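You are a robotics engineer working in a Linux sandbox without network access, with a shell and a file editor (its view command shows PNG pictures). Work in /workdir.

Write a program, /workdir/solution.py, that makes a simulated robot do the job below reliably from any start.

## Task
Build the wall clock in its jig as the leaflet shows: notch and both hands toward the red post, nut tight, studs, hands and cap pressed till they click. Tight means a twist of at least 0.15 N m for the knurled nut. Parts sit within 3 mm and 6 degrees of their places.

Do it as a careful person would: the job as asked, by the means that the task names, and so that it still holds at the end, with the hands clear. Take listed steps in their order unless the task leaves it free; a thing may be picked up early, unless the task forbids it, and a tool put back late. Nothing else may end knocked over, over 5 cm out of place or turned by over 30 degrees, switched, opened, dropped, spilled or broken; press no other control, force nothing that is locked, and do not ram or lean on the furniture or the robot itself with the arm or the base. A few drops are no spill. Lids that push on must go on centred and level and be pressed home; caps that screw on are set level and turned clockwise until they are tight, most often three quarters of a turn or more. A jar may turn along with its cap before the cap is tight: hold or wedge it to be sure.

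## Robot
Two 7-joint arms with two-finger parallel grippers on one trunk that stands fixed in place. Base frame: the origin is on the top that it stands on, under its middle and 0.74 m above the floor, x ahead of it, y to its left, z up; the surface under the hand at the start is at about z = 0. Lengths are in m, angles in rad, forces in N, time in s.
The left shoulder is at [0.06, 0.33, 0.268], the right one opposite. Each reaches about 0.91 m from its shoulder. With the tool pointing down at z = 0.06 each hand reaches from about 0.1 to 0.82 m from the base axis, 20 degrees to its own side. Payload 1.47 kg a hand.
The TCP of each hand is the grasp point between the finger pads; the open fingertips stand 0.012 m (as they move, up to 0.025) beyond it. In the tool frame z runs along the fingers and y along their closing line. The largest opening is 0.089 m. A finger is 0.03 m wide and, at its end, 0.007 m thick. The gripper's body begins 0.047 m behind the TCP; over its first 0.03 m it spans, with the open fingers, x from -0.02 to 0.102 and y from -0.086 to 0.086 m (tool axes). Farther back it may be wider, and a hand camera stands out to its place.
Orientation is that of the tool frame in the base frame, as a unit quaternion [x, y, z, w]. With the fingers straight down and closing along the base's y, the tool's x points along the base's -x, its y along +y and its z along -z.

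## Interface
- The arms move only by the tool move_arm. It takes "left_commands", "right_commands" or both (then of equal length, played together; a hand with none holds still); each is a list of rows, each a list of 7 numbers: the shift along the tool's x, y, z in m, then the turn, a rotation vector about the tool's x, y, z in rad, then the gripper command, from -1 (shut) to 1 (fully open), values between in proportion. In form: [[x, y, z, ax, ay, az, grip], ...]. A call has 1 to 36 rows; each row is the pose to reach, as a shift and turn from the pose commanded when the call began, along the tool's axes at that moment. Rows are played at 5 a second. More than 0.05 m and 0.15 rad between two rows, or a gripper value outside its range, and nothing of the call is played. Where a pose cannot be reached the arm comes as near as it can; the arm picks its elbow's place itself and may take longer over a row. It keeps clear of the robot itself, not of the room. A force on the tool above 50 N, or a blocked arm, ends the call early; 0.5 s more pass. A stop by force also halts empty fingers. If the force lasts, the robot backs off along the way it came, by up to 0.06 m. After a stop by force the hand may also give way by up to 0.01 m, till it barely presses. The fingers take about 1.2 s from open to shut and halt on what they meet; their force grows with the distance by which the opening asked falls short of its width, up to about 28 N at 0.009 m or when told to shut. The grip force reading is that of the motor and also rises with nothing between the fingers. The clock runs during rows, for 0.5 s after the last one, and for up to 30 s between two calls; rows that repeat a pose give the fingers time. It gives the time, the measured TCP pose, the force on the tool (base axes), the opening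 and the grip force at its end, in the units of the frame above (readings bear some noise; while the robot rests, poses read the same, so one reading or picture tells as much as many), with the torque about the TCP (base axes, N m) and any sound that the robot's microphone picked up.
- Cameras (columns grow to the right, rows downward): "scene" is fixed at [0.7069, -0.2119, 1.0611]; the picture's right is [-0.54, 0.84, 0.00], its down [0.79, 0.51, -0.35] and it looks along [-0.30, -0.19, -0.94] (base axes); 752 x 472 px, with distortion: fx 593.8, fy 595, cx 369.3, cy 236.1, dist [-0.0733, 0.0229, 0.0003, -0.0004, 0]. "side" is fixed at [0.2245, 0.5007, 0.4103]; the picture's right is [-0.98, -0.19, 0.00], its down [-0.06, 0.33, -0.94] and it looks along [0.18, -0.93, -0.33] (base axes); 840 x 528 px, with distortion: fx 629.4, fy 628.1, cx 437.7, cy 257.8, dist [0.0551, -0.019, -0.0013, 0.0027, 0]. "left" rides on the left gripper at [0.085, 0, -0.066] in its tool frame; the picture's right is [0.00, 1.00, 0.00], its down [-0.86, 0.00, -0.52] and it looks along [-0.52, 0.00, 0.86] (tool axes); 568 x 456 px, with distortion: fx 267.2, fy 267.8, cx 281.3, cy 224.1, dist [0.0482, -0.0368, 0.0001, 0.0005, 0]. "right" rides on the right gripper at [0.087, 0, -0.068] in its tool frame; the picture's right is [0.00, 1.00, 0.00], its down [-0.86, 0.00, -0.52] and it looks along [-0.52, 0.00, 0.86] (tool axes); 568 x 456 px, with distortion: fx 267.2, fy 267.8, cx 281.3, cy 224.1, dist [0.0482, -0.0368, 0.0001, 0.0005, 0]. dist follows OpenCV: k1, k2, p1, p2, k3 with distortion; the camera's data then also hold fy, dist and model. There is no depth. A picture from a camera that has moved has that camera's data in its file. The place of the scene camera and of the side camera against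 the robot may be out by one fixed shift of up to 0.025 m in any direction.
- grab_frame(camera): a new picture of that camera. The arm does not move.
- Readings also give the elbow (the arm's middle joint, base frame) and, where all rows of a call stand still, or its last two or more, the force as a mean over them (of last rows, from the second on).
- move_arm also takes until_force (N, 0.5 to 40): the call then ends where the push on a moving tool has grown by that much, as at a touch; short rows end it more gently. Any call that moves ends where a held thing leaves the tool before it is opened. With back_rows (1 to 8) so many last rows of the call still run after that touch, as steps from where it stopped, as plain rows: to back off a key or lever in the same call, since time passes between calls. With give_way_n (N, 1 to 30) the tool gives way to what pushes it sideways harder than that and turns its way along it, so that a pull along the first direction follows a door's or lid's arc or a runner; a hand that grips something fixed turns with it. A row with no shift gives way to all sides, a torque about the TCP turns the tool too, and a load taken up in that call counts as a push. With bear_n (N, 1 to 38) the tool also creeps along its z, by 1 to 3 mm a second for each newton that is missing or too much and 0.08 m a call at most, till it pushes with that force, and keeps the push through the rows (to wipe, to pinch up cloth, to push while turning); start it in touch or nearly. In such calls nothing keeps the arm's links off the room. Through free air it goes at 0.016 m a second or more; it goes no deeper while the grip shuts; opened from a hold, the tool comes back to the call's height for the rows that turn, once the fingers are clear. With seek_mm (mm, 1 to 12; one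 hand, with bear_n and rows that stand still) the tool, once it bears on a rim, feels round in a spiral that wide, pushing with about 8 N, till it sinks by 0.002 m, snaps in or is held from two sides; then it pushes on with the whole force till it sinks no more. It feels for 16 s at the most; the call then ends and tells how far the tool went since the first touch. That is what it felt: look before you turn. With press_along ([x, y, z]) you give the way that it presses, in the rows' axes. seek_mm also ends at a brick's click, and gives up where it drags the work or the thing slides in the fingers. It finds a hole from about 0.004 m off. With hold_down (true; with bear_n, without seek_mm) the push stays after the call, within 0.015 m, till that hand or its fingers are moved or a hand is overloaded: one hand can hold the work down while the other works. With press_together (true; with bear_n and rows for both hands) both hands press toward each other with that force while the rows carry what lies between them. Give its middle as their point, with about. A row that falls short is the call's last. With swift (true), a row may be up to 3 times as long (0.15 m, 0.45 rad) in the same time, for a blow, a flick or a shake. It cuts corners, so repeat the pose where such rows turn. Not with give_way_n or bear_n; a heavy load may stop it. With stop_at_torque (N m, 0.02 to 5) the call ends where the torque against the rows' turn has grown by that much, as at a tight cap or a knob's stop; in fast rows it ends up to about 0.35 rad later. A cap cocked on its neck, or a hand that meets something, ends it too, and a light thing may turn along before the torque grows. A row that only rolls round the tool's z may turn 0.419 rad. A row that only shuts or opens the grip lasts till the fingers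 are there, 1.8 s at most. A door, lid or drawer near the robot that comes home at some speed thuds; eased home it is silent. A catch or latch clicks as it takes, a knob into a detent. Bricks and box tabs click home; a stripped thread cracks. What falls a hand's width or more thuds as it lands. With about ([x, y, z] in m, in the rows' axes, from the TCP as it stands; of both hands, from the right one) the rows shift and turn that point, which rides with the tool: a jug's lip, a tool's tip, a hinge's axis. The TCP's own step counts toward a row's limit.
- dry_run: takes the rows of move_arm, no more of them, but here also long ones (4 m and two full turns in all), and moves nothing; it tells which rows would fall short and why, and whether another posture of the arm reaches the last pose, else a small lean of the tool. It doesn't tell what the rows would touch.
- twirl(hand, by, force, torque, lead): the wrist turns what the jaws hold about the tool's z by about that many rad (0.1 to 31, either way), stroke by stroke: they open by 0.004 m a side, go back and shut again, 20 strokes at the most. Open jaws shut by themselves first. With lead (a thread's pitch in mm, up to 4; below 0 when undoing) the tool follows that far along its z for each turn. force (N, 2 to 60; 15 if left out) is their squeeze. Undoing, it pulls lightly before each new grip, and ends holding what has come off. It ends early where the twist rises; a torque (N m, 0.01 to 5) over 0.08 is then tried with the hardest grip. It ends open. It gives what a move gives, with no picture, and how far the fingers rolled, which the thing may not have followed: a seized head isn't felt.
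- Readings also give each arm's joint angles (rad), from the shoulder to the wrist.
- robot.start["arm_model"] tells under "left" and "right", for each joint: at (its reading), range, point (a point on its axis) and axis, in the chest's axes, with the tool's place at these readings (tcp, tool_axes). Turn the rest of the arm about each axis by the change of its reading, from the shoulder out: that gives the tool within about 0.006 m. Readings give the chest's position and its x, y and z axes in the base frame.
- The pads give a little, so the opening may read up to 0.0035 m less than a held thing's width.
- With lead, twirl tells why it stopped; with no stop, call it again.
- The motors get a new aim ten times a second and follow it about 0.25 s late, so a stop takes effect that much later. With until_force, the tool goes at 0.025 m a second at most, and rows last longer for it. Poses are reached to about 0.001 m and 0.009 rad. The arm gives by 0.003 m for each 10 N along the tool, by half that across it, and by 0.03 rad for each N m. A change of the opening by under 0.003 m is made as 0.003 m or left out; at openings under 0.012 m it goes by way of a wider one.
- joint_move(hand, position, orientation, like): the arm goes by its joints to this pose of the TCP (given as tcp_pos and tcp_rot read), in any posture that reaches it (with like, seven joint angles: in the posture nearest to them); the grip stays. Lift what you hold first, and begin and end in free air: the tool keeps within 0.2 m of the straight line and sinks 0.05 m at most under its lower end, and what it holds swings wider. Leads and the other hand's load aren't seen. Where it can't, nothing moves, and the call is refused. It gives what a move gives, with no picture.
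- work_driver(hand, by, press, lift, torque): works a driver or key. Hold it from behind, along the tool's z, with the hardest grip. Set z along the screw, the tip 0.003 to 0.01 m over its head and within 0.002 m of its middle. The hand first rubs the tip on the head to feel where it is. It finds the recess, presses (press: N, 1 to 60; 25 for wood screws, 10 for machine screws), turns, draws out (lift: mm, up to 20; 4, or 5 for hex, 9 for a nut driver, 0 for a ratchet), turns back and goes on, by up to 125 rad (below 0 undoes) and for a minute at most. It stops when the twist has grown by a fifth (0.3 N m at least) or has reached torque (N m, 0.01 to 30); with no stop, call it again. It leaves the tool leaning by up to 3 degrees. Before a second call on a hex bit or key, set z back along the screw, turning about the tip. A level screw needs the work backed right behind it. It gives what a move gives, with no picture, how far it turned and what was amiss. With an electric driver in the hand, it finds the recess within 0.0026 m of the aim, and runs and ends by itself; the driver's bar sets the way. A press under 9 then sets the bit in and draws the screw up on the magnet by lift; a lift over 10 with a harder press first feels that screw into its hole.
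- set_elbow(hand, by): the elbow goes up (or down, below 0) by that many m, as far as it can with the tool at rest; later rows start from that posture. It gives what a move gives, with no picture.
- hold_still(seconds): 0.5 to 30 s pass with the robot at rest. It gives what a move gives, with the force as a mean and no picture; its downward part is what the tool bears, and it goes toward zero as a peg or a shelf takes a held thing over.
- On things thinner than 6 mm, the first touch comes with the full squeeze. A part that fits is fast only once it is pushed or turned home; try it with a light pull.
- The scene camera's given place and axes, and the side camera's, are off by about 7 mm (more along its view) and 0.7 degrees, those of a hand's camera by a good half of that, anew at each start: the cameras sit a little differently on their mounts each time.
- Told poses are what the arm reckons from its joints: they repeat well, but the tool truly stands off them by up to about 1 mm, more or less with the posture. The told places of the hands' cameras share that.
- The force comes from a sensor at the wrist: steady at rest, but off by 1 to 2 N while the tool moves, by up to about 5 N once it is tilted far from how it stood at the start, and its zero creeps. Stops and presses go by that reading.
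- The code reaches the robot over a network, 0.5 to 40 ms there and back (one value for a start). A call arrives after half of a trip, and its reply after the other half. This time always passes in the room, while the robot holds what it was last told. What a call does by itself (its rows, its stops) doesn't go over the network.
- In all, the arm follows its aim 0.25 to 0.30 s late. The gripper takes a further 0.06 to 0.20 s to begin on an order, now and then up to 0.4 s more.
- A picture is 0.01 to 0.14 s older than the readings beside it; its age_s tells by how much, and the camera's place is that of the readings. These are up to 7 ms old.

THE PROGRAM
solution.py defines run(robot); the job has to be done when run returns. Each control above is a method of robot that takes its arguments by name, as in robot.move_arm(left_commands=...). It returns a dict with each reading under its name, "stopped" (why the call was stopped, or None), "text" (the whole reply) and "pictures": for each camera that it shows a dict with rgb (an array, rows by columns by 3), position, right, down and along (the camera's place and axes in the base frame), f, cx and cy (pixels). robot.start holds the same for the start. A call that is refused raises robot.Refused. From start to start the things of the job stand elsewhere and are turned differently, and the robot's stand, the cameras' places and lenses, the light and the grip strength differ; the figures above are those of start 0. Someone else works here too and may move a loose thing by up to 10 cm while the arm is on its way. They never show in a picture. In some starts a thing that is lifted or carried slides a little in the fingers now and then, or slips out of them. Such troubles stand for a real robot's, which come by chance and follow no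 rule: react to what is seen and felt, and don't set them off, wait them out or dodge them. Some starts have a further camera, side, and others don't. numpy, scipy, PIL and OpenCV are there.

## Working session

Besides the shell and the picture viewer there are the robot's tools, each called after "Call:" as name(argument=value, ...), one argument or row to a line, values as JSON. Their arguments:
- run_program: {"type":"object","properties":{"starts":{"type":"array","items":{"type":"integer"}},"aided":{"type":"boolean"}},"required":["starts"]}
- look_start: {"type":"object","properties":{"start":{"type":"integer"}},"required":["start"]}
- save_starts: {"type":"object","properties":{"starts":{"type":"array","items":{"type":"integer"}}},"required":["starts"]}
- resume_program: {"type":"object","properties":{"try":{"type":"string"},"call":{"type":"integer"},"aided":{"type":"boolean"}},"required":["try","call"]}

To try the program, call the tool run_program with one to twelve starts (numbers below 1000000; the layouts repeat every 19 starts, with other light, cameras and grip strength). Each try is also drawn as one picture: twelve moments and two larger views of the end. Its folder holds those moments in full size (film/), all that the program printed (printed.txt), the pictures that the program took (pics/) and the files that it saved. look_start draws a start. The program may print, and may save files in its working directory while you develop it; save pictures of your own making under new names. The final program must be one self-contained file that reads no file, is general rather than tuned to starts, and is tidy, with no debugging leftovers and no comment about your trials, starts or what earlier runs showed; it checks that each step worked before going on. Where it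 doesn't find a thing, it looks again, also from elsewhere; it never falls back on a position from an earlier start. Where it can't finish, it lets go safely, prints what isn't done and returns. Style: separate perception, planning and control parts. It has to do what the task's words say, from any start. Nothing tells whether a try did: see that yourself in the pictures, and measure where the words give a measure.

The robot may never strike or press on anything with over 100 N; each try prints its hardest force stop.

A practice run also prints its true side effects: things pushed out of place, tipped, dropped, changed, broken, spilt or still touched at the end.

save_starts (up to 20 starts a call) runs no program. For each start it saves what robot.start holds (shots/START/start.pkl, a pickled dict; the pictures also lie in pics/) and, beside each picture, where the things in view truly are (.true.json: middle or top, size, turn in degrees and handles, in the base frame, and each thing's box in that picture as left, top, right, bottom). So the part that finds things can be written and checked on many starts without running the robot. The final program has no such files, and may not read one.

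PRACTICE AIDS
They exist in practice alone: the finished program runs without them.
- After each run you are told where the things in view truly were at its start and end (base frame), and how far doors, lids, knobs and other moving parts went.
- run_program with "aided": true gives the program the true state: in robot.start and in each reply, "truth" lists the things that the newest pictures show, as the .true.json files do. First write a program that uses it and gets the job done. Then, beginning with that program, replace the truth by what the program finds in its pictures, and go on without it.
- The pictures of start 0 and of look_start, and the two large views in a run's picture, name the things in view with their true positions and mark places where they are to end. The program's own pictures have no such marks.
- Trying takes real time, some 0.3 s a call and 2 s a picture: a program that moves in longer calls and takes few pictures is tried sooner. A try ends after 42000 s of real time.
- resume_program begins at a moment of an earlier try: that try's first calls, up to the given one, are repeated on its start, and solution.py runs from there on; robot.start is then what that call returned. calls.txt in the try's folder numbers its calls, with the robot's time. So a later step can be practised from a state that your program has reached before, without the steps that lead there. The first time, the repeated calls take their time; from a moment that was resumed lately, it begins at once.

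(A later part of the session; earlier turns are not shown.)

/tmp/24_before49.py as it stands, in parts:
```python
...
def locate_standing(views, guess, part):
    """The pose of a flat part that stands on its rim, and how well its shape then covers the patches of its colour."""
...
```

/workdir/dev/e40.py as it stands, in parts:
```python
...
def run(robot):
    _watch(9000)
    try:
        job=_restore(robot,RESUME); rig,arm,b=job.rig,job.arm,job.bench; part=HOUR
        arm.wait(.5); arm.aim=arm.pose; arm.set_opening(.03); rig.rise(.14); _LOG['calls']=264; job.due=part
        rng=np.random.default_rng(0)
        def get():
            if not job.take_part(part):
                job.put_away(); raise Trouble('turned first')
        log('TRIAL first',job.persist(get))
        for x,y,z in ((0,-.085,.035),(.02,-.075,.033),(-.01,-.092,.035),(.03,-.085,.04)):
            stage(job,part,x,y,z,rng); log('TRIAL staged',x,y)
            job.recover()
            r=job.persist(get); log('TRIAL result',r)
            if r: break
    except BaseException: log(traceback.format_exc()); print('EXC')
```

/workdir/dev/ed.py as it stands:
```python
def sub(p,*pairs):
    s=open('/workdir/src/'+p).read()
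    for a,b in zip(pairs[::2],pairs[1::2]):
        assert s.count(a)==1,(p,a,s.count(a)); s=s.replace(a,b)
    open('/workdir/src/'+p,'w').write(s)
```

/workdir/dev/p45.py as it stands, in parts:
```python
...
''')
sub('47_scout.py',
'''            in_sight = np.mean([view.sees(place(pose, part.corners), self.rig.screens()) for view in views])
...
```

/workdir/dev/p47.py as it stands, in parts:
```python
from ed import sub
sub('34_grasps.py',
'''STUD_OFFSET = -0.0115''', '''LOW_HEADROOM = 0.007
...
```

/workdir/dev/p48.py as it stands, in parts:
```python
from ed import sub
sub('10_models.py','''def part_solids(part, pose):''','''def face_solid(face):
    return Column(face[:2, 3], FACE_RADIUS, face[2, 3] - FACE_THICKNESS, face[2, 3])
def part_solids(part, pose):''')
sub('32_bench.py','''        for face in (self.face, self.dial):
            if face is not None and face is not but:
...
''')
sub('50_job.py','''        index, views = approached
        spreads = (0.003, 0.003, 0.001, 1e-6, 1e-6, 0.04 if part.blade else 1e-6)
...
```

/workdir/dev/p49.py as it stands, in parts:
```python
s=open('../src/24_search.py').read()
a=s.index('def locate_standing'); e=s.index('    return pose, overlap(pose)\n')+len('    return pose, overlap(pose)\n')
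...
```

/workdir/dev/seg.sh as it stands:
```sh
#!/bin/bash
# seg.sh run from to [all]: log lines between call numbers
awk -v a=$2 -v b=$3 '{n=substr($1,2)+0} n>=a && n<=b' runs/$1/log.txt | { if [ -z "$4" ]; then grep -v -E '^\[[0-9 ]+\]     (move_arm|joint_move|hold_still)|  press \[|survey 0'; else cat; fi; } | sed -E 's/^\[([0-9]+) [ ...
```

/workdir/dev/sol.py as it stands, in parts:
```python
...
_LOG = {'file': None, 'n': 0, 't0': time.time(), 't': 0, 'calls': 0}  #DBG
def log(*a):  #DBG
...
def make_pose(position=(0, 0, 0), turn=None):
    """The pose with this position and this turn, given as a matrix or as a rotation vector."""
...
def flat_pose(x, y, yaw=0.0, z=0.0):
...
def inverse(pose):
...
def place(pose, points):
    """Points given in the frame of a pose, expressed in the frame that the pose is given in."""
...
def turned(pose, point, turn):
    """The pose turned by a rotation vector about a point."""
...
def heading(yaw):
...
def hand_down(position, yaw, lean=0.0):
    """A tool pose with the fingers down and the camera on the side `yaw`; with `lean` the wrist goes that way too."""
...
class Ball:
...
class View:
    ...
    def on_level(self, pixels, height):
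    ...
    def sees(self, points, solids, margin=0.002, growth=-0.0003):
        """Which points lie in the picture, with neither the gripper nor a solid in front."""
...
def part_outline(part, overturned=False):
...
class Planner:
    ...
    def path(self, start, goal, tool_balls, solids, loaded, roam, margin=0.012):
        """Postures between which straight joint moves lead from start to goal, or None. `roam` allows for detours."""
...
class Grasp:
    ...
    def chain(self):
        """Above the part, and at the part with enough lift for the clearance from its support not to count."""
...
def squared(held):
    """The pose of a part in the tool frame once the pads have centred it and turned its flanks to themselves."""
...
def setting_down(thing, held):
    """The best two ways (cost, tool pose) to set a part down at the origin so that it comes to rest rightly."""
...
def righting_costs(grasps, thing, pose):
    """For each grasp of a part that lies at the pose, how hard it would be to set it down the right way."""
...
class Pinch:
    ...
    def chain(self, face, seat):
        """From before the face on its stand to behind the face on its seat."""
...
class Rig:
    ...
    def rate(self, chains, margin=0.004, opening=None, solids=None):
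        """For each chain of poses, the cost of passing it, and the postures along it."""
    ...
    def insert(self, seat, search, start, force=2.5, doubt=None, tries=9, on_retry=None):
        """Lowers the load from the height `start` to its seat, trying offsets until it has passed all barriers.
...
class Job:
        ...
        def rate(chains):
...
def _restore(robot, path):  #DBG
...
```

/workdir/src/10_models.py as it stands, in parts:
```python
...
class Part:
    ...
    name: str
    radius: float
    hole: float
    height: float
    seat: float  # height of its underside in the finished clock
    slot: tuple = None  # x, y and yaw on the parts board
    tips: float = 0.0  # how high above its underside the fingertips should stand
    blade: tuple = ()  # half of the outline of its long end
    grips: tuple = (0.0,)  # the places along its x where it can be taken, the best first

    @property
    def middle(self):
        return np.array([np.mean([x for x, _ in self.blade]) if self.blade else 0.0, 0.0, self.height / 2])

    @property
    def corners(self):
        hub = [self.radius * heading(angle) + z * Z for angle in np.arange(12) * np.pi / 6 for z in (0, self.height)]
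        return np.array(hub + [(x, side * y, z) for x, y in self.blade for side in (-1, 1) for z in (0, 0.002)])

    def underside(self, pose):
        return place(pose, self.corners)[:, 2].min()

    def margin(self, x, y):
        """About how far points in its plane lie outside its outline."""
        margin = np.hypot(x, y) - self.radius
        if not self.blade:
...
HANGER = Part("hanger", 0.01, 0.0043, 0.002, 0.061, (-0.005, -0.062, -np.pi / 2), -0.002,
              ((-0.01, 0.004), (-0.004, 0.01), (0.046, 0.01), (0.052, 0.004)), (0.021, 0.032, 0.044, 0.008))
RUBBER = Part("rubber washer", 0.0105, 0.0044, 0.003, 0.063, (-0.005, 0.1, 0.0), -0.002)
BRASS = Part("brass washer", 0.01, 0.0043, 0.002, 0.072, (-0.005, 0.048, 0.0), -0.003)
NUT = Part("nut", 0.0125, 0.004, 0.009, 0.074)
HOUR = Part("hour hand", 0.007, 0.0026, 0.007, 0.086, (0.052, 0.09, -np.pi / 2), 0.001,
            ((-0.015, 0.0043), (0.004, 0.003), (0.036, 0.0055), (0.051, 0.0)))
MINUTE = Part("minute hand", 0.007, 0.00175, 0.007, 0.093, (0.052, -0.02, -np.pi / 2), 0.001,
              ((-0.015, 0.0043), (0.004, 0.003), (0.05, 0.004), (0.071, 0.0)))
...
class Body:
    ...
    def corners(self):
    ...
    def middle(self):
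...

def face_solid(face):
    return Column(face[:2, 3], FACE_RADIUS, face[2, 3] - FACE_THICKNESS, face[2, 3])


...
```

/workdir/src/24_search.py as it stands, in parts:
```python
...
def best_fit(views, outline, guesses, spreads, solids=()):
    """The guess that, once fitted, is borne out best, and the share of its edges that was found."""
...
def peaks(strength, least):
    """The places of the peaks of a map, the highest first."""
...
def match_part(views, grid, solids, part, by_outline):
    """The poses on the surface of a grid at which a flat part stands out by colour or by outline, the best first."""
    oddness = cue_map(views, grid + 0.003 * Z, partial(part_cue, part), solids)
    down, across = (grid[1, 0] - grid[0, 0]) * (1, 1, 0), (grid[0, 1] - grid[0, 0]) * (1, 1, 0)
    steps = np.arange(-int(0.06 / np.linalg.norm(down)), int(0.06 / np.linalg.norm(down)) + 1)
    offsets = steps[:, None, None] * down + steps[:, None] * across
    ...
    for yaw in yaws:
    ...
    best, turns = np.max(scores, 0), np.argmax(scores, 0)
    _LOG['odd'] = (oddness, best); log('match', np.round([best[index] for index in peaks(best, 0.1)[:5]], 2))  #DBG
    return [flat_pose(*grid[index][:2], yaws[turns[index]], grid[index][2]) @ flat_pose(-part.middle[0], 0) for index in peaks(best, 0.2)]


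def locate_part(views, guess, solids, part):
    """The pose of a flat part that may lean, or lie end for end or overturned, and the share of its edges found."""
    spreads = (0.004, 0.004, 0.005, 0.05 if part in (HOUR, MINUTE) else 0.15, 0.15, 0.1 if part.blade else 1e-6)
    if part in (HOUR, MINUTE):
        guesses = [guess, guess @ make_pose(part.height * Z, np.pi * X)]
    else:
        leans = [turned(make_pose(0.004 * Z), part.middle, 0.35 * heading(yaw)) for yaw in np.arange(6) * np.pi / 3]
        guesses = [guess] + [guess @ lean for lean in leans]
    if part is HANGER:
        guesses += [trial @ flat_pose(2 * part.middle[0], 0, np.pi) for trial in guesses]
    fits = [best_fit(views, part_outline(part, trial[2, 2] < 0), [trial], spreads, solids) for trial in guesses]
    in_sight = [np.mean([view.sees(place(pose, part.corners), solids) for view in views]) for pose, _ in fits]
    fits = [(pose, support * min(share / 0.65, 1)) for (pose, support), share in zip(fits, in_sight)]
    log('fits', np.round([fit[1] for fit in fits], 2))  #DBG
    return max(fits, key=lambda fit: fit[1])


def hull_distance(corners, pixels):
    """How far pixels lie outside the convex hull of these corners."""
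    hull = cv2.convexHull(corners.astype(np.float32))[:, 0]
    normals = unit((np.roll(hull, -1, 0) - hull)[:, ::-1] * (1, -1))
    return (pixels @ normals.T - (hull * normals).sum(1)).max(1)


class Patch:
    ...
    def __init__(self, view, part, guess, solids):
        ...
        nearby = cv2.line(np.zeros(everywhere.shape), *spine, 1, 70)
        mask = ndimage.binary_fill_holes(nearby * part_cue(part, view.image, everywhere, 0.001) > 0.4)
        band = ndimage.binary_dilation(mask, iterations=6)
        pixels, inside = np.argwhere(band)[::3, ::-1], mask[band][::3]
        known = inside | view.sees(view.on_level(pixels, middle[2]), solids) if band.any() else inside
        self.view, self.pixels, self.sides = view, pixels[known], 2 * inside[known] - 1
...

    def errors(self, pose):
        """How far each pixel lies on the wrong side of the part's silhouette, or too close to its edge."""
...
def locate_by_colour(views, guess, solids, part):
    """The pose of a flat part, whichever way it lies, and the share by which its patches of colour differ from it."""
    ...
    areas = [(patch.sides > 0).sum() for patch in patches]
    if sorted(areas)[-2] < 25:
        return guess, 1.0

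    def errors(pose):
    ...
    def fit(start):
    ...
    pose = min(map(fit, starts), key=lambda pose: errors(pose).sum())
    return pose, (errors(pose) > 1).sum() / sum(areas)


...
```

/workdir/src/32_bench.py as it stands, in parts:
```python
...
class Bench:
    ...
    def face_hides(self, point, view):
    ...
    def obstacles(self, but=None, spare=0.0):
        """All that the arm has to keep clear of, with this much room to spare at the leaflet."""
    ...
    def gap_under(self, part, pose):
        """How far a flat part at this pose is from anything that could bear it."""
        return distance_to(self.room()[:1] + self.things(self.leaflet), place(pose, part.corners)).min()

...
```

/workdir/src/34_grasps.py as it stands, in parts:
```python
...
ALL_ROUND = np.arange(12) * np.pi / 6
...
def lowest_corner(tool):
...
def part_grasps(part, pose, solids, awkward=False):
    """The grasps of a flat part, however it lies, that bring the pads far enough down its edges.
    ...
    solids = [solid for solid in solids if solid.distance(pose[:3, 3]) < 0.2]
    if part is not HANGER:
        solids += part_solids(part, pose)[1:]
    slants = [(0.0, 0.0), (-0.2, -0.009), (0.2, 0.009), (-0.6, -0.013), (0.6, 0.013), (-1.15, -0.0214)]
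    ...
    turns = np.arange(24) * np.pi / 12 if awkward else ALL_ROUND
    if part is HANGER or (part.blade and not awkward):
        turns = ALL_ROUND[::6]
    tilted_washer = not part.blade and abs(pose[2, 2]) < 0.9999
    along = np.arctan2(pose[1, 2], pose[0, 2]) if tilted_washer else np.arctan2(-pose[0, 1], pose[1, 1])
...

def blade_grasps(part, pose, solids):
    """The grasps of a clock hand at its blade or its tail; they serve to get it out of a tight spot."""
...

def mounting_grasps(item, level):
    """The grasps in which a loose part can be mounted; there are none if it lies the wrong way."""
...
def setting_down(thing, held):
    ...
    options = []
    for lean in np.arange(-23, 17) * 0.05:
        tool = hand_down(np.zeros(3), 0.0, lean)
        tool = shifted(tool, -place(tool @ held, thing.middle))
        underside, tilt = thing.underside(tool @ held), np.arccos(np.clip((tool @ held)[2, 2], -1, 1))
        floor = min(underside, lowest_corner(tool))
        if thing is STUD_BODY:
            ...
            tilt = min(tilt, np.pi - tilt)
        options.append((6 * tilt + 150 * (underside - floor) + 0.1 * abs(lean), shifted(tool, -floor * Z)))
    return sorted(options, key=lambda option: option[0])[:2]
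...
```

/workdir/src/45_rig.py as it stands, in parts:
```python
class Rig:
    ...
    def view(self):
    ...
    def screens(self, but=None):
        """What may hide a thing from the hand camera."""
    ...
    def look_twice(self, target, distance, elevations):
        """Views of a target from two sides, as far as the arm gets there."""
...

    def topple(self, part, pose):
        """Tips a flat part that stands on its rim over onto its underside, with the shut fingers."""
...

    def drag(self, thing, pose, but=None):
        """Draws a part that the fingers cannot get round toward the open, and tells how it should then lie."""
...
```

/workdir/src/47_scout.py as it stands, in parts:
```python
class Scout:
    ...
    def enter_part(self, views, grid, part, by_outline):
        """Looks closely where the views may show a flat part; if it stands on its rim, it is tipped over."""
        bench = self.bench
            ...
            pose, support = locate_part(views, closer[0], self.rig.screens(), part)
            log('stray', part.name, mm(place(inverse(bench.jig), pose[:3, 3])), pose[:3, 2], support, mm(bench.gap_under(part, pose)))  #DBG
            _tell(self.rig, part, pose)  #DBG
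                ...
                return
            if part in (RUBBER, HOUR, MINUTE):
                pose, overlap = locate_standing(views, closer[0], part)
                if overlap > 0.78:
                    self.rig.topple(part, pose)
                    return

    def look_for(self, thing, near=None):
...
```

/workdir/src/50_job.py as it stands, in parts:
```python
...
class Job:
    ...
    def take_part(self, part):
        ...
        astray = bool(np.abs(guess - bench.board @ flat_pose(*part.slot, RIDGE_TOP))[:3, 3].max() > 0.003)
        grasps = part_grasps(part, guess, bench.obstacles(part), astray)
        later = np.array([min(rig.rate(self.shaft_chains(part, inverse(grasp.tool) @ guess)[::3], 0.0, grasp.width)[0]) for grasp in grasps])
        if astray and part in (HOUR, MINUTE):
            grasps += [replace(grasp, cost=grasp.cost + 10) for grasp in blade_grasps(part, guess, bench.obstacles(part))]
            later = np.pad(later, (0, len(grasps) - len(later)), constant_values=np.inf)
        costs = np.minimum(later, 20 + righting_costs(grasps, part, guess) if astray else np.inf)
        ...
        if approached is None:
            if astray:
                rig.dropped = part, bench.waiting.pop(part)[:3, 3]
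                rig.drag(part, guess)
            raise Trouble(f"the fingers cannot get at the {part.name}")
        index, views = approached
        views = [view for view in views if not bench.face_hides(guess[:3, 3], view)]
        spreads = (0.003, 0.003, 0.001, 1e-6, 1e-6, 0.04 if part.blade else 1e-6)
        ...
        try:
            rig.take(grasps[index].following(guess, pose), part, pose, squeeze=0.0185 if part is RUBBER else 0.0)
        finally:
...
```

View /workdir/view/a.png

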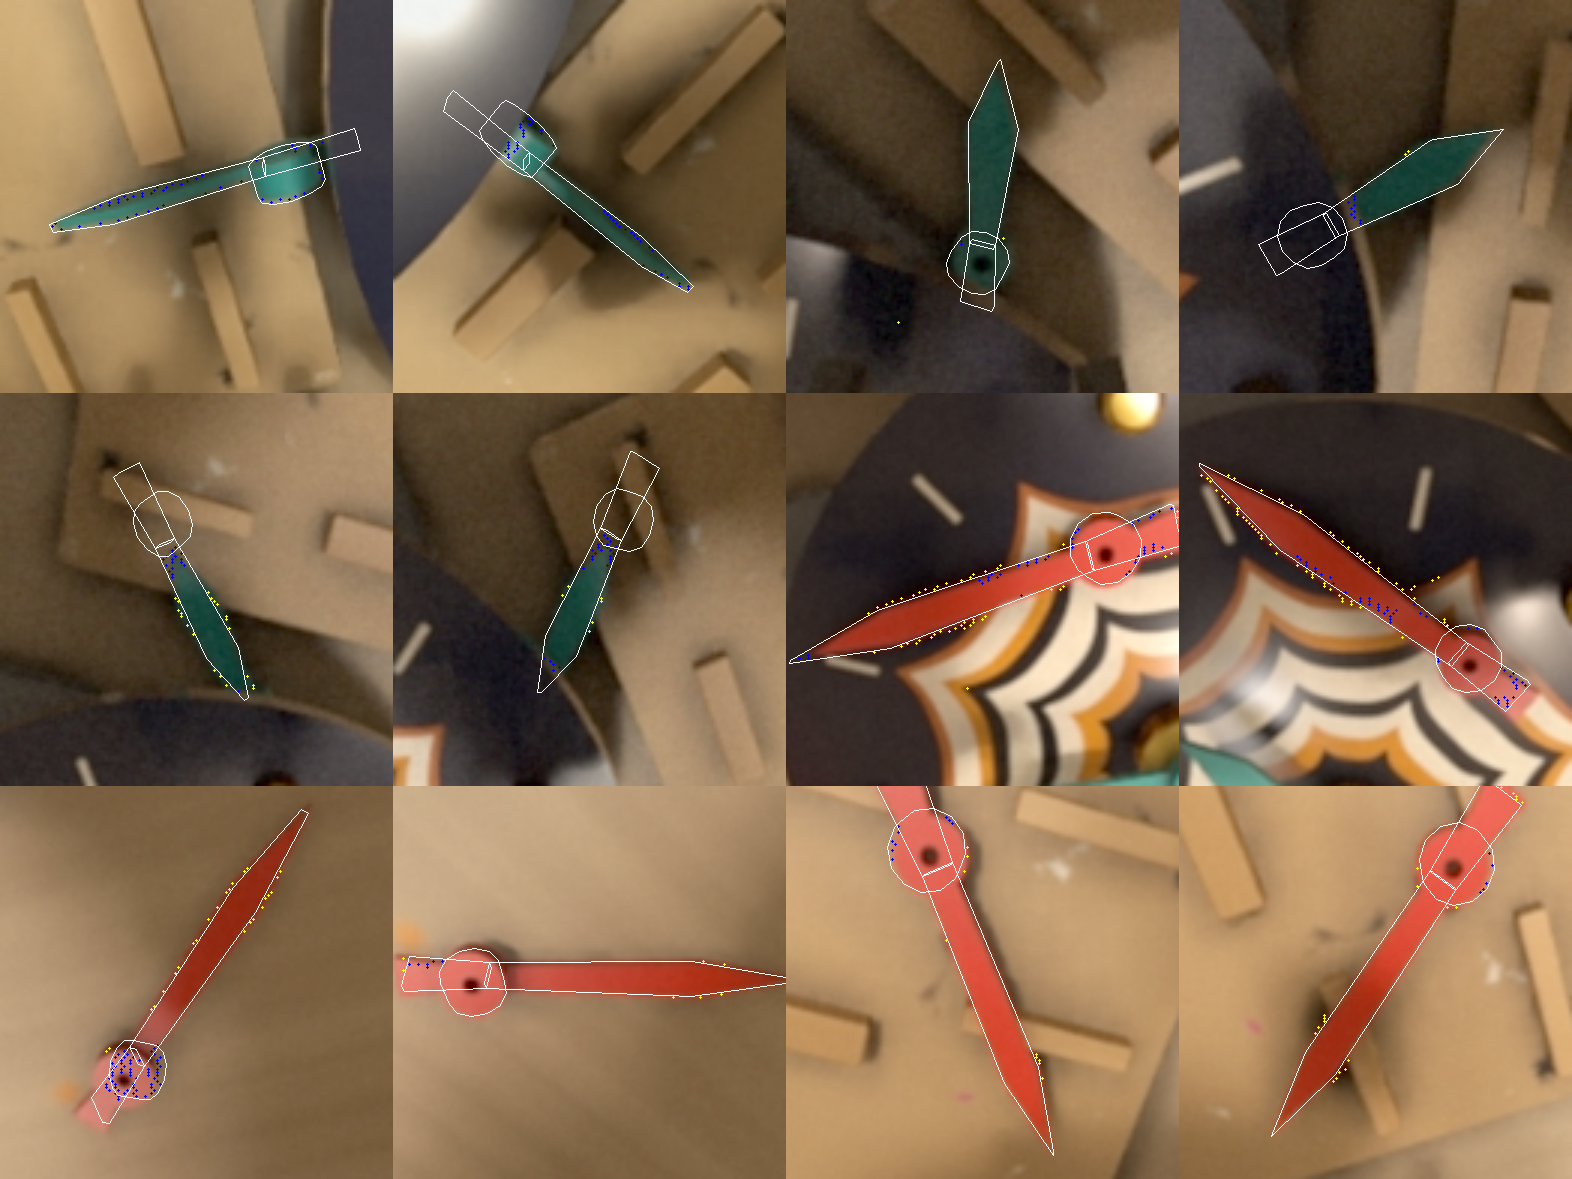

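```bash
cd /workdir/dev && cat > p50.py <<'E'
from ed import sub
s=open('../src/24_search.py').read()
a=s.index('def locate_part('); e=s.index('def hull_distance')
s=s[:a]+s[e:]
k='    return pose, (errors(pose) > 1).sum() / sum(areas)\n'
s=s.replace(k,k+'''

def locate_part(views, guess, solids, part):
    """The pose of a flat part that may lean, stand on its rim or lie overturned, and how well that is borne out."""
    spreads = (0.004, 0.004, 0.005, 0.05 if part in (HOUR, MINUTE) else 0.15, 0.15, 0.1 if part.blade else 1e-6)
    shape, mismatch = (guess, 1.0) if part in (HANGER, BRASS) else locate_by_colour(views, guess, solids, part)
    if part in (HOUR, MINUTE):
        guesses = [guess] + [shape] * (not on_its_rim(shape))
        guesses += [trial @ make_pose(part.height * Z, np.pi * X) for trial in guesses]
    else:
        leans = [turned(make_pose(0.004 * Z), part.middle, 0.35 * heading(yaw)) for yaw in np.arange(6) * np.pi / 3]
        guesses = [guess] + [guess @ lean for lean in leans]
    if part is HANGER:
        guesses += [trial @ flat_pose(2 * part.middle[0], 0, np.pi) for trial in guesses]
    fits = [best_fit(views, part_outline(part, trial[2, 2] < 0), [trial], spreads, solids) for trial in guesses]
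    in_sight = [np.mean([view.sees(place(pose, part.corners), solids) for view in views]) for pose, _ in fits]
    fits = [(pose, support * min(share / 0.65, 1)) for (pose, support), share in zip(fits, in_sight)]
    fits.append((shape, (0.9 if on_its_rim(shape) else 0.7) - mismatch))
    log('fits', np.round([fit[1] for fit in fits], 2))  #DBG
    return max(fits, key=lambda fit: fit[1])
''')
open('../src/24_search.py','w').write(s)
sub('24_search.py','everywhere, 0.001) > 0.4)','everywhere, 0.001) > (0.5 if part is RUBBER else 0.15))',
 'iterations=6)','iterations=14)','[::3, ::-1], mask[band][::3]','[::4, ::-1], mask[band][::4]',
 'view.on_level(pixels, middle[2]), solids)','view.on_level(pixels, middle[2] + 0.003), solids, growth=0.002)',
 '[-2] < 25','[-2] < 20',
 '''    _LOG['odd'] =''','''    least = 0.12 if part in (HOUR, MINUTE) else 0.2
    _LOG['odd'] =''','''for index in peaks(best, 0.2)]''','''for index in peaks(best, least)]''')
sub('10_models.py','''    grips: tuple = (0.0,)  # the places along its x where it can be taken, the best first
''','''    grips: tuple = (0.0,)  # the places along its x where it can be taken, the best first
    straight: bool = False  # whether it is taken by straight flanks rather than by a round hub
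''','''    def underside(self, pose):
        return place(pose, self.corners)[:, 2].min()

    def margin''','''    @property
    def edge_points(self):
        return np.r_[self.corners[:24], np.linspace(self.corners[24:-4], self.corners[28:], 13).reshape(-1, 3)]

    def underside(self, pose):
        return place(pose, self.corners)[:, 2].min()

    def margin''','(0.021, 0.032, 0.044, 0.008))','(0.021, 0.032, 0.044, 0.008), True)',
'''def face_solid(face):''','''def on_its_rim(pose):
    return bool(abs(pose[2, 2]) < 0.6)


def face_solid(face):''')
sub('32_bench.py','place(pose, part.corners)).min()','place(pose, part.edge_points)).min()')
sub('47_scout.py','''a flat part; if it stands on its rim, it is tipped over."""''','''a flat part, and enters it if it is there."""''',
'''            log('stray',''','''            if any(bench.face_hides(pose[:3, 3], view) for view in views):
                views += self.rig.look_twice(pose[:3, 3] * (1, 1, 0) + middle[2] * Z, 0.17, (1.05, 0.85))
                pose, support = locate_part(views, closer[0], self.rig.screens(), part)
            log('stray',''',
'''            if part in (RUBBER, HOUR, MINUTE):
                pose, overlap = locate_standing(views, closer[0], part)
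                if overlap > 0.78:
                    self.rig.topple(part, pose)
                    return
''','')
s=open('../src/45_rig.py').read()
a=s.index('    def topple('); e=s.index('    def drag(')
open('../src/45_rig.py','w').write(s[:a]+s[e:])
s=open('../src/34_grasps.py').read()
a=s.index('def blade_grasps('); e=s.index('def mounting_grasps(')
s=s[:a]+'''def makeshift_grasps(part, pose, solids):
    """Grasps that only serve to lay a flat part aside: by its faces if it stands on its rim, or by a hand's blade."""
    places = (part.blade[-2][0], 0.022, -0.012) if part in (HOUR, MINUTE) else ()
    sections = [(x, 2 * np.interp(x, *zip(*part.blade)), 0.002) for x in places]  # place, width and thickness
    hub, grasps = Ball(place(pose, part.height / 2 * Z), part.height / 2), []
    for x, width, thickness in [(0.0, 2 * part.radius, part.height)] * on_its_rim(pose) + sections:
        frame = pose @ make_pose((x, 0, thickness / 2))
        if on_its_rim(pose):
            frame = frame @ flat_pose(0, 0, np.arctan2(pose[2, 0], -pose[2, 1])) @ make_pose(turn=np.pi / 2 * X)
            width, thickness = thickness, width
        stub = replace(HANGER, radius=width / 2, height=thickness, tips=min(thickness - 0.004, 0.002), grips=(0.0,))
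        grasps += part_grasps(stub, frame @ make_pose(-thickness / 2 * Z), solids + [hub] * (x != 0), True)[:30]
    return [replace(grasp, cost=grasp.cost + 10) for grasp in grasps]


'''+s[e:]
open('../src/34_grasps.py','w').write(s)
sub('34_grasps.py','''    if part is not HANGER:
        solids += part_solids''','''    if not part.straight:
        solids += part_solids''','''    if part is HANGER or (part.blade and not awkward):
        turns = ALL_ROUND[::6]
''','''    if part.straight or (part.blade and not awkward):
        turns = turns[np.abs(np.sin(turns)) < 0.3]
''',
'''    for lean in np.arange(-23, 17) * 0.05:
        tool = hand_down(np.zeros(3), 0.0, lean)
''','''    rolls = (-0.6, 0.6) if isinstance(thing, Part) and thing is not NUT and abs(held[1, 2]) > 0.7 else (0.0,)
    for lean, roll in itertools.product(np.arange(-23, 17) * 0.05, rolls):
        tool = make_pose(turn=roll * X) @ hand_down(np.zeros(3), 0.0, lean)
'''.replace(' and thing is not NUT',''),
'''        floor = min(underside, lowest_corner(tool))''','''        floor = min(underside, lowest_corner(tool) - 0.012 * abs(np.sin(roll)))''',
'''+ 0.1 * abs(lean), shifted''','''+ (0.1 + 3 * abs(roll)) * abs(lean), shifted''')
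sub('50_job.py','''        grasps = part_grasps(part, guess, bench.obstacles(part), astray)
''','''        grasps = [] if on_its_rim(guess) else part_grasps(part, guess, bench.obstacles(part), astray)
''','''        if astray and part in (HOUR, MINUTE):
            grasps += [replace(grasp, cost=grasp.cost + 10) for grasp in blade_grasps(part, guess, bench.obstacles(part))]
''','''        if astray:
            grasps += makeshift_grasps(part, guess, bench.obstacles(part))
''','''if not bench.face_hides(guess[:3, 3], view)]''','''if not (on_its_rim(guess) or bench.face_hides(guess[:3, 3], view))]''',
'''squeeze=0.0185 if part is RUBBER else 0.0)''','''(grasps[index].width - 0.0025) * (part is RUBBER))''')
E
python3 p50.py; cd ..; python3 dev/build.py lib; export OMP_NUM_THREADS=1 OPENBLAS_NUM_THREADS=1; timeout 570 python3 dev/t101.py
```

```text
070 319 true tilt 90 | mis 0.052 0.7s [   2.9 -105.8   25.1] yaw -87 tilt 86 gap 2.8 err [-0.1  0.2 -4. ] | sup 0.85 w -87 tilt 86 gap 2.8 err [-0.1  0.2 -4. ]
070 429 true tilt 90 | mis 0.008 0.8s [   1.7 -106.5   23.1] yaw -90 tilt 88 gap -0.5 err [ 0.   1.3 -1.2] | sup 0.89  -90 tilt 88 gap -0.5 err [ 0.   1.3 -1.2]
070 538 true tilt 90 | mis 0.110 0.7s [   1.4 -106.8   25.7] yaw -91 tilt 90 gap 2.4 err [ 0.8  1.1 -3.8] | sup 0.79 w -91 tilt 90 gap 2.4 err [ 0.8  1.1 -3.8]
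070 723 true tilt 90 | mis 0.031 0.6s [   0.7 -106.5   21.3] yaw -91 tilt 91 gap 0.2 err [ 1.1  0.4 -0.5] | sup 0.87 w -91 tilt 91 gap 0.2 err [ 1.1  0.4 -0.5]
070 809 true tilt 90 | mis 0.031 0.6s [   1.5 -106.    22.5] yaw -91 tilt 88 gap 1.5 err [ 0.3  0.6 -1.9] | sup 0.87 w -91 tilt 88 gap 1.5 err [ 0.3  0.6 -1.9]
070 942 true tilt 90 | mis 0.042 0.8s [   1.  -106.2   21.5] yaw -91 tilt 90 gap 0.5 err [ 0.5  0.5 -1.2] | sup 0.86 w -91 tilt 90 gap 0.5 err [ 0.5  0.5 -1.2]
070 1038 true tilt 90 | mis 0.064 0.8s [   1.4 -106.4   25. ] yaw -92 tilt 90 gap 2.5 err [ 0.5  0.8 -3.5] | sup 0.84 w -92 tilt 90 gap 2.5 err [ 0.5  0.8 -3.5]
070 1234 true tilt 90 | mis 0.029 0.6s [   1.5 -105.8   22.1] yaw -92 tilt 91 gap 1.0 err [ 0.1  0.5 -1.4] | sup 0.87 w -92 tilt 91 gap 1.0 err [ 0.1  0.5 -1.4]
067 816 true tilt [] | mis 0.036 0.5s [  3.6 -78.3  15.9] yaw -49 tilt 169 gap 0.5 | sup 0.80  3.7 -77.6  14. ] yaw -50 tilt 174 gap 0.4
067 975 true tilt [] | mis 0.010 0.5s [  3.8 -77.2  15.6] yaw -51 tilt 177 gap -0.1 | sup 0.79 3.5 -77.6  13.4] yaw -49 tilt 173 gap -0.1
067 1036 true tilt [] | mis 0.022 0.5s [  3.9 -77.2  16.7] yaw -50 tilt 176 gap 0.8 | sup 0.77  3.6 -77.9  14.7] yaw -49 tilt 173 gap 0.7
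067 1097 true tilt [] | mis 0.012 0.5s [  4.1 -77.7  15.3] yaw -49 tilt 172 gap 1.5 | sup 0.78  3.6 -77.6  14.1] yaw -49 tilt 172 gap 0.4
067 1158 true tilt [] | mis 0.018 0.5s [  4.5 -78.9  18.5] yaw -49 tilt 179 gap 2.5 | sup 0.79  3.8 -77.9  14.7] yaw -49 tilt 173 gap 1.1
067 1218 true tilt [] | mis 0.357 0.5s [  43.1 -121.8   10. ] yaw 132 tilt 47 gap -6.9 | sup 0.43 .1 -127.6   36.5] yaw 131 tilt 133 gap 4.7
064 977 true tilt 175 | mis 0.166 1.0s [ 10.2 -54.5  83.4] yaw 2 tilt 172 gap 3.5 err [ 1.3  3.6 -9.8] | sup 0.92 aw 5 tilt 175 gap 0.2 err [-0.8  1.6 -0.6]
064 1081 true tilt 171 | mis 0.069 0.8s [  45.5 -112.1   23.4] yaw 0 tilt 170 gap 1.1 err [ 0.1  0.9 -0.6] | sup 0.93 aw 0 tilt 171 gap 1.0 err [-0.8  1.7 -0.1]
064 1221 true tilt 175 | mis 0.039 0.9s [ 152.8 -267.9   10.6] yaw -160 tilt 176 gap 3.1 err [ 0.9  0.5 -3.2] | sup 0.94 160 tilt 174 gap -0.5 err [ 1.3 -0.6 -0.3]
064_start254 1332 no match
064_start254 1384 no match
064_start254 1434 no match
064 1466 true tilt 0 | mis 0.231 0.6s [  0.8 -73.3   6.3] yaw -19 tilt 151 gap -4.6 err [ 3.3 -5.4  3.2] | sup 0.88 w -15 tilt 3 gap -0.3 err [-0.1  1.4 -0.5]
064 1542 true tilt 0 | mis 0.259 0.6s [  2.  -73.9   8.3] yaw -19 tilt 149 gap -3.6 err [ 3.1 -4.4  2.5] | sup 0.85 aw -15 tilt 176 gap -0.8 err [0.5 0.7 2.8]
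064 1600 true tilt 0 | mis 0.237 0.5s [  1.4 -74.9   6.3] yaw -17 tilt 145 gap -3.5 err [ 3.4 -4.1  2.6] | sup 0.86  yaw -15 tilt 2 gap -0.9 err [0.4 0.7 0.7]
064 1651 true tilt 0 | mis 0.209 0.5s [  0.5 -74.    4.4] yaw -18 tilt 152 gap -5.1 err [ 3.6 -5.2  4.2] | sup 0.87 w -15 tilt 2 gap -0.1 err [-0.2  1.5 -0.7]
064_start254 1713 no match
062 975 true tilt 175 | mis 0.167 1.1s [ 10.6 -54.9  84.6] yaw 3 tilt 175 gap 5.1 err [ 0.9  3.7 -9.4] | sup 0.91 w 5 tilt 174 gap -0.2 err [-0.8  1.3 -0.1]
062 1180 true tilt 0 | mis 0.041 1.0s [ 183.7 -300.4   -1.9] yaw -49 tilt 8 gap -3.2 err [1.2 0.7 1. ] | sup 0.94  yaw -50 tilt 1 gap -0.2 err [0.5 1.6 0. ]
062 1338 true tilt 180 | mis 0.050 0.9s [  21.5 -137.    21.9] yaw -54 tilt 5 gap -0.8 err [ 0.7  0.2 -5.1] | sup 0.95 yaw -54 tilt 179 gap 0.1 err [0.8 1.5 0.1]
062 1523 true tilt 0 | mis 0.012 0.9s [ 146.5 -146.2    1.8] yaw -80 tilt 4 gap -0.4 err [ 0.6  1.3 -0.4] | sup 0.98  yaw -80 tilt 0 gap -0.3 err [0.5 1.3 0.6]
062 1622 true tilt 151 | mis 0.064 0.7s [ -1.3 -92.2  13. ] yaw -25 tilt 168 gap -0.1 err [-1.6  2.6  0.7] | sup 0.73  -27 tilt 162 gap 0.6 err [-0.3  1.1 -1. ]
062 1807 true tilt 175 | mis 0.076 0.7s [ -1.7 -89.8   9.6] yaw 1 tilt 173 gap -0.3 err [-0.7  1.7 -1. ] | sup 0.93 aw 0 tilt 174 gap 0.5 err [-0.9  1.5 -0.6]
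059 974 true tilt [] | mis 0.061 0.9s [ 43.8 -93.1  12. ] yaw -27 tilt 166 gap 0.9 | sup 0.85 4.6 -92.3   9. ] yaw -29 tilt 150 gap -0.5
059 1127 true tilt [] | mis 0.071 0.8s [ 46.4 -90.8  15.1] yaw -30 tilt 143 gap 3.9 | sup 0.86 45.7 -92.6  11.8] yaw -28 tilt 147 gap 2.1
056 705 true tilt [] | mis 0.029 0.8s [  40.8 -165.5   26.3] yaw -64 tilt 14 gap 0.6 | sup 0.91 0.8 -166.    25.3] yaw -64 tilt 13 gap 0.5
```

```bash
cd /workdir/dev && python3 - <<'E'
from ed import sub
sub('24_search.py','(0.5 if part is RUBBER else 0.15)','(0.15 if part is HOUR else 0.35)')
E
cd ..
python3 dev/build.py lib; sed -i 's/blade_grasps/makeshift_grasps/' dev/t99.py dev/t100.py; cat > dev/t102.py <<'E'
import sys, glob, pickle, re, os, numpy as np, time
sys.path.insert(0,'dev')
import sol; from sol import *
sol.log=lambda *a:None
class R: pass
np.set_printoptions(precision=1,suppress=True,linewidth=200)
job=sol._restore(R(),'runs/059_start253/state_09.pk'); b=job.bench; rig=job.rig
del b.waiting[HOUR]
for part,x,y,z,roll in ((HOUR,.001,-.106,.021,1.57),(HOUR,.15,-.2,.007,-1.57),(RUBBER,.15,-.2,.0105,1.4)):
    pose=b.jig@flat_pose(x,y,-1.58,z)@make_pose(turn=roll*X); S=b.obstacles(part)
    t0=time.time(); g=makeshift_grasps(part,pose,S); rc=righting_costs(g,part,pose); print(part.name,len(g),time.time()-t0)
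    for k,r in sorted(zip(g,rc),key=lambda a:a[0].cost+a[1])[:6]:
        c=rig.rate([k.chain()],-0.001,k.width+k.gap,S)[0]; held=squared(inverse(k.tool)@pose); t=setting_down(part,held)[0][1]
        print('  ',round(k.cost,2),round(r,2),'w',k.width,'lean',round(np.degrees(np.arccos(-k.tool[2,2]))),'zdir',k.tool[:3,2]@b.jig[:3,:3],k.gap,k.headroom,c,'held',held[:3,3]*1e3,'set: tilt',round(np.degrees(np.arccos((t@held)[2,2]))),'under',round(part.underside(t@held)*1e3,1),t[:3,2])
E
python3 dev/t102.py
```

```text
hour hand 44 1.5951824188232422
   10.33 6.11 w 0.002 lean 0 zdir [ 0. -0. -1.] 0.012 inf [0.1] held [47.   1.  21.6] set: tilt 56 under 0.0 [-0.1  0.6 -0.8]
   10.33 6.11 w 0.002 lean 0 zdir [-0.  0. -1.] 0.012 inf [0.1] held [-47.   -1.   21.6] set: tilt 56 under 0.0 [ 0.1 -0.6 -0.8]
   10.85 5.96 w 0.002 lean 0 zdir [ 0.  0. -1.] 0.012 inf [0.1] held [45.5 10.3 21.6] set: tilt 57 under 0.0 [ 0.   0.6 -0.8]
   10.85 5.96 w 0.002 lean 0 zdir [-0. -0. -1.] 0.012 inf [0.1] held [-45.5 -10.3  21.6] set: tilt 57 under -0.0 [ 0.  -0.6 -0.8]
   12.61 4.66 w 0.002 lean 52 zdir [ 0.2  0.8 -0.6] 0.012 inf [inf] held [ 8.9 -8.4 49.6] set: tilt 45 under 0.0 [ 0.   0.6 -0.8]
   11.35 6.06 w 0.002 lean 0 zdir [-0.  0. -1.] 0.012 inf [0.2] held [-46.    8.4  24.2] set: tilt 52 under -0.0 [ 0.3 -0.5 -0.8]
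hour hand 117 2.6396141052246094
   10.0 6.19 w 0.002 lean 0 zdir [-0.  0. -1.] 0.012 inf [0.1] held [-22.    1.   22.6] set: tilt 56 under 2.5 [ 0.   0.6 -0.8]
   10.0 6.19 w 0.002 lean 0 zdir [ 0. -0. -1.] 0.012 inf [0.1] held [22.  -1.  22.6] set: tilt 56 under 2.5 [ 0.  -0.6 -0.8]
   10.0 6.2 w 0.002 lean 0 zdir [-0.  0. -1.] 0.012 inf [0.1] held [-36.    1.   21.6] set: tilt 56 under 0.0 [ 0.2  0.6 -0.8]
   10.0 6.2 w 0.002 lean 0 zdir [ 0. -0. -1.] 0.012 inf [0.1] held [36.  -1.  21.6] set: tilt 56 under 0.0 [-0.2 -0.6 -0.8]
   10.0 6.29 w 0.007 lean 0 zdir [ 0. -0. -1.] 0.012 inf [0.1] held [ 0.  -3.5 20.1] set: tilt 56 under 3.1 [ 0.  -0.6 -0.8]
   10.0 6.29 w 0.007 lean 0 zdir [-0.  0. -1.] 0.012 inf [0.1] held [ 0.   3.5 20.1] set: tilt 56 under 3.1 [ 0.   0.6 -0.8]
rubber washer 29 0.6667759418487549
   10.51 5.58 w 0.003 lean 0 zdir [ 0. -0. -1.] 0.012 inf [0.1] held [ 0.   1.5 16.8] set: tilt 46 under 5.2 [ 0.   0.6 -0.8]
   10.51 5.58 w 0.003 lean 0 zdir [-0.  0. -1.] 0.012 inf [0.1] held [ 0.  -1.5 16.8] set: tilt 46 under 5.2 [ 0.  -0.6 -0.8]
   11.01 5.74 w 0.003 lean 0 zdir [-0. -0. -1.] 0.012 inf [0.1] held [ 0.4 -1.4 16.8] set: tilt 47 under 5.2 [ 0.  -0.6 -0.8]
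   11.01 5.74 w 0.003 lean 0 zdir [ 0.  0. -1.] 0.012 inf [0.1] held [-0.4  1.4 16.8] set: tilt 47 under 5.2 [ 0.   0.6 -0.8]
   11.01 5.74 w 0.003 lean 0 zdir [ 0. -0. -1.] 0.012 inf [0.1] held [ 0.4  1.4 16.8] set: tilt 47 under 5.2 [ 0.   0.6 -0.8]
   11.01 5.74 w 0.003 lean 0 zdir [-0.  0. -1.] 0.012 inf [0.1] held [-0.4 -1.4 16.8] set: tilt 47 under 5.2 [ 0.  -0.6 -0.8]
```

```bash
cd /workdir && sed -i 's/job.due=part$/job.due=part; Job.ATTEMPTS=8/' dev/e40.py && python3 dev/build.py dev/e40.py
```

```text
(no output)
```

Call:
resume_program(
  try="059_start253",
  call=261,
  aided=true,
)

```text
start 253: the program ran to its end; ended at 692 s after 126 calls; force stops 0; side effects: clock hour is still touched; picture: runs/071_start253/film.png
truly, at the start (base frame, m): steel hanger middle [0.263, 0.256, 0.023], turned 135.0 degrees; rubber washer middle [0.392, 0.386, 0.024], turned -135.0 degrees; poured clock face middle [0.692, 0.645, 0.043], turned -164.0 degrees; brass washer middle [0.355, 0.349, 0.023], turned -135.0 degrees; knurled nut middle [0.38, 0.611, 0.005], turned -144.0 degrees; hour stud middle [0.5, 0.283, 0.006], turned 110.0 degrees; hour stud middle [0.156, 0.504, 0.006], turned 134.0 degrees; hour stud middle [0.24, 0.451, 0.006], turned -35.0 degrees; hour stud middle [0.352, 0.043, 0.006], turned 66.0 degrees; short hour hand middle [0.414, 0.327, 0.026], turned 135.0 degrees; long minute hand middle [0.33, 0.242, 0.026], turned 135.0 degrees; white cap middle [0.173, 0.462, 0.006], turned 51.0 degrees; leaflet middle [0.728, 0.239, 0.133], turned -131.0 degrees
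truly, at the end (base frame, m): poured clock face middle [0.499, 0.464, 0.068], turned -135.0 degrees; knurled nut middle [0.499, 0.463, 0.078], turned -179.0 degrees; hour stud middle [0.5, 0.283, 0.006], turned 110.0 degrees; hour stud middle [0.156, 0.504, 0.006], turned 134.0 degrees; hour stud middle [0.24, 0.451, 0.006], turned -35.0 degrees; hour stud middle [0.352, 0.043, 0.006], turned 66.0 degrees; short hour hand middle [0.458, 0.254, 0.073], turned 90.0 degrees; long minute hand middle [0.329, 0.242, 0.026], turned 135.0 degrees; white cap middle [0.173, 0.462, 0.006], turned 51.0 degrees; parts board middle [0.325, 0.311, 0.011], turned -135.0 degrees; clock movement middle [0.499, 0.463, 0.075], turned -135.0 degrees; leaflet middle [0.728, 0.239, 0.133], turned -131.0 degrees
EXC
```

```bash
cd /workdir; W=170 bash dev/seg.sh 071_start253 278 3000 | grep -v "POSTURE\|sighting\|TROUBLE\|no path\|match\|refused" | head -170
```

```text
278 TRIAL first None
296 TRIAL staged 0 -0.085
297 DROPPED hour hand at [ 0. -115. 100.]
306 TRUTH short hour hand tool [ -7.4 -22.4 82.2] jig [ -9.2 -20.5 -82.5] yaw -127 tilt 58 0 [0.012, 0.03]
323 fits [0.67 0.73 0.89]
329 fits [0.61 0.7 0.87]
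329 stray hour hand [ -0.63 -106.17 22.21] [ 0.597 -0.626 0.500] 0.872 -0.71
329 TRUTH short hour hand tool [ 0.7 -1.2 0.7] jig [ 0.3 1.3 -0.9] yaw 5 tilt 58 60 [0.012, 0.03]
337 part hour hand [ 0. -0. -0.] 2.149e-15 0.0 lean 0.0 cost 12.331 inf
337 TRUTH short hour hand tool [1.3 0.3 1.6] jig [ 0.3 1.3 -1.6] yaw 5 tilt 58 60 [0.012, 0.03]
341 take: touched True short 0.04
343 held [10.4 -3.3 24.47] 7.6
344 SIDESTEP [-10.24 -10.35 -0. ]
371 fits [0.93 0.92 0.93 0.92 0.67]
371 stray hour hand [ 131.08 -164.81 2.09] [-0.021 -0.019 0.999] 0.930 0.99
371 TRUTH short hour hand tool [ 0.8 -1.4 1.2] jig [ 1.1 1.2 -1.2] yaw 0 tilt 0 2 [0.0, 0.007]
371 RAISED turned first
380 part hour hand [0.41 0.27 1. ] -0.041 0.963 lean 0.0 cost 2.449e-16 0.119
380 TRUTH short hour hand tool [ 2. -0.3 0.5] jig [ 1.2 1.6 -0.5] yaw 0 tilt 0 0 [0.0, 0.007]
384 take: touched False short -0.28
386 held [ 0.23 0.09 24.8 ] 14.0
388 TRIAL result None
388 NO WAY 0 0
388 RAISED the arm found no way to stage
388 Traceback (most recent call last):
```

```bash
cd /workdir && python3 dev/build.py final && python3 dev/lint.py solution.py | grep -v WORD; wc solution.py; cat dev/e40.py; ls runs | tail -5
```

```text
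  3525  21818 184696 solution.py
RESUME='/workdir/runs/059_start253/state_09.pk'
def stage(job,part,x,y,z,rng):
    rig,arm,b=job.rig,job.arm,job.bench
    tools=[]; bias=[]; S=b.obstacles(); B=rig.balls(.026)
    for _ in range(6000):
        t=hand_down(np.zeros(3),rng.uniform(-3.2,3.2),rng.uniform(-1.2,.7))@make_pose(turn=rng.uniform(-.7,.7)*X)
        dy=rng.uniform(0,.025); dz=rng.uniform(-.01,.015)
        t=shifted(t,place(b.jig,(x,y-dy,z+dz))-(t@rig.load.held)[:3,3])
        if clearances(t,B,S,np.outer((0,.02,.05),-t[:3,2])).min()>.002: tools.append(t); bias.append(400*dy)
        if len(tools)>60: break
    t=tools[rig.reach([[t@make_pose(-.05*Z),t] for t in tools],'stage',margin=.001,bias=np.array(bias))]
    arm.move(t); rig.release(.012); arm.wait(1); arm.move(t@make_pose(-.06*Z))
    rig.dropped=(part,place(b.jig,(x,y-.03,.1)))
def run(robot):
    _watch(9000)
    try:
        job=_restore(robot,RESUME); rig,arm,b=job.rig,job.arm,job.bench; part=HOUR
        arm.wait(.5); arm.aim=arm.pose; arm.set_opening(.03); rig.rise(.14); _LOG['calls']=264; job.due=part; Job.ATTEMPTS=8
        rng=np.random.default_rng(0)
        def get():
            if not job.take_part(part):
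                job.put_away(); raise Trouble('turned first')
        log('TRIAL first',job.persist(get))
        for x,y,z in ((0,-.085,.035),(.02,-.075,.033),(-.01,-.092,.035),(.03,-.085,.04)):
            stage(job,part,x,y,z,rng); log('TRIAL staged',x,y)
            job.recover()
            r=job.persist(get); log('TRIAL result',r)
            if r: break
    except BaseException: log(traceback.format_exc()); print('EXC')
067_start282
068_start272
069_start253
070_start253
071_start253
```

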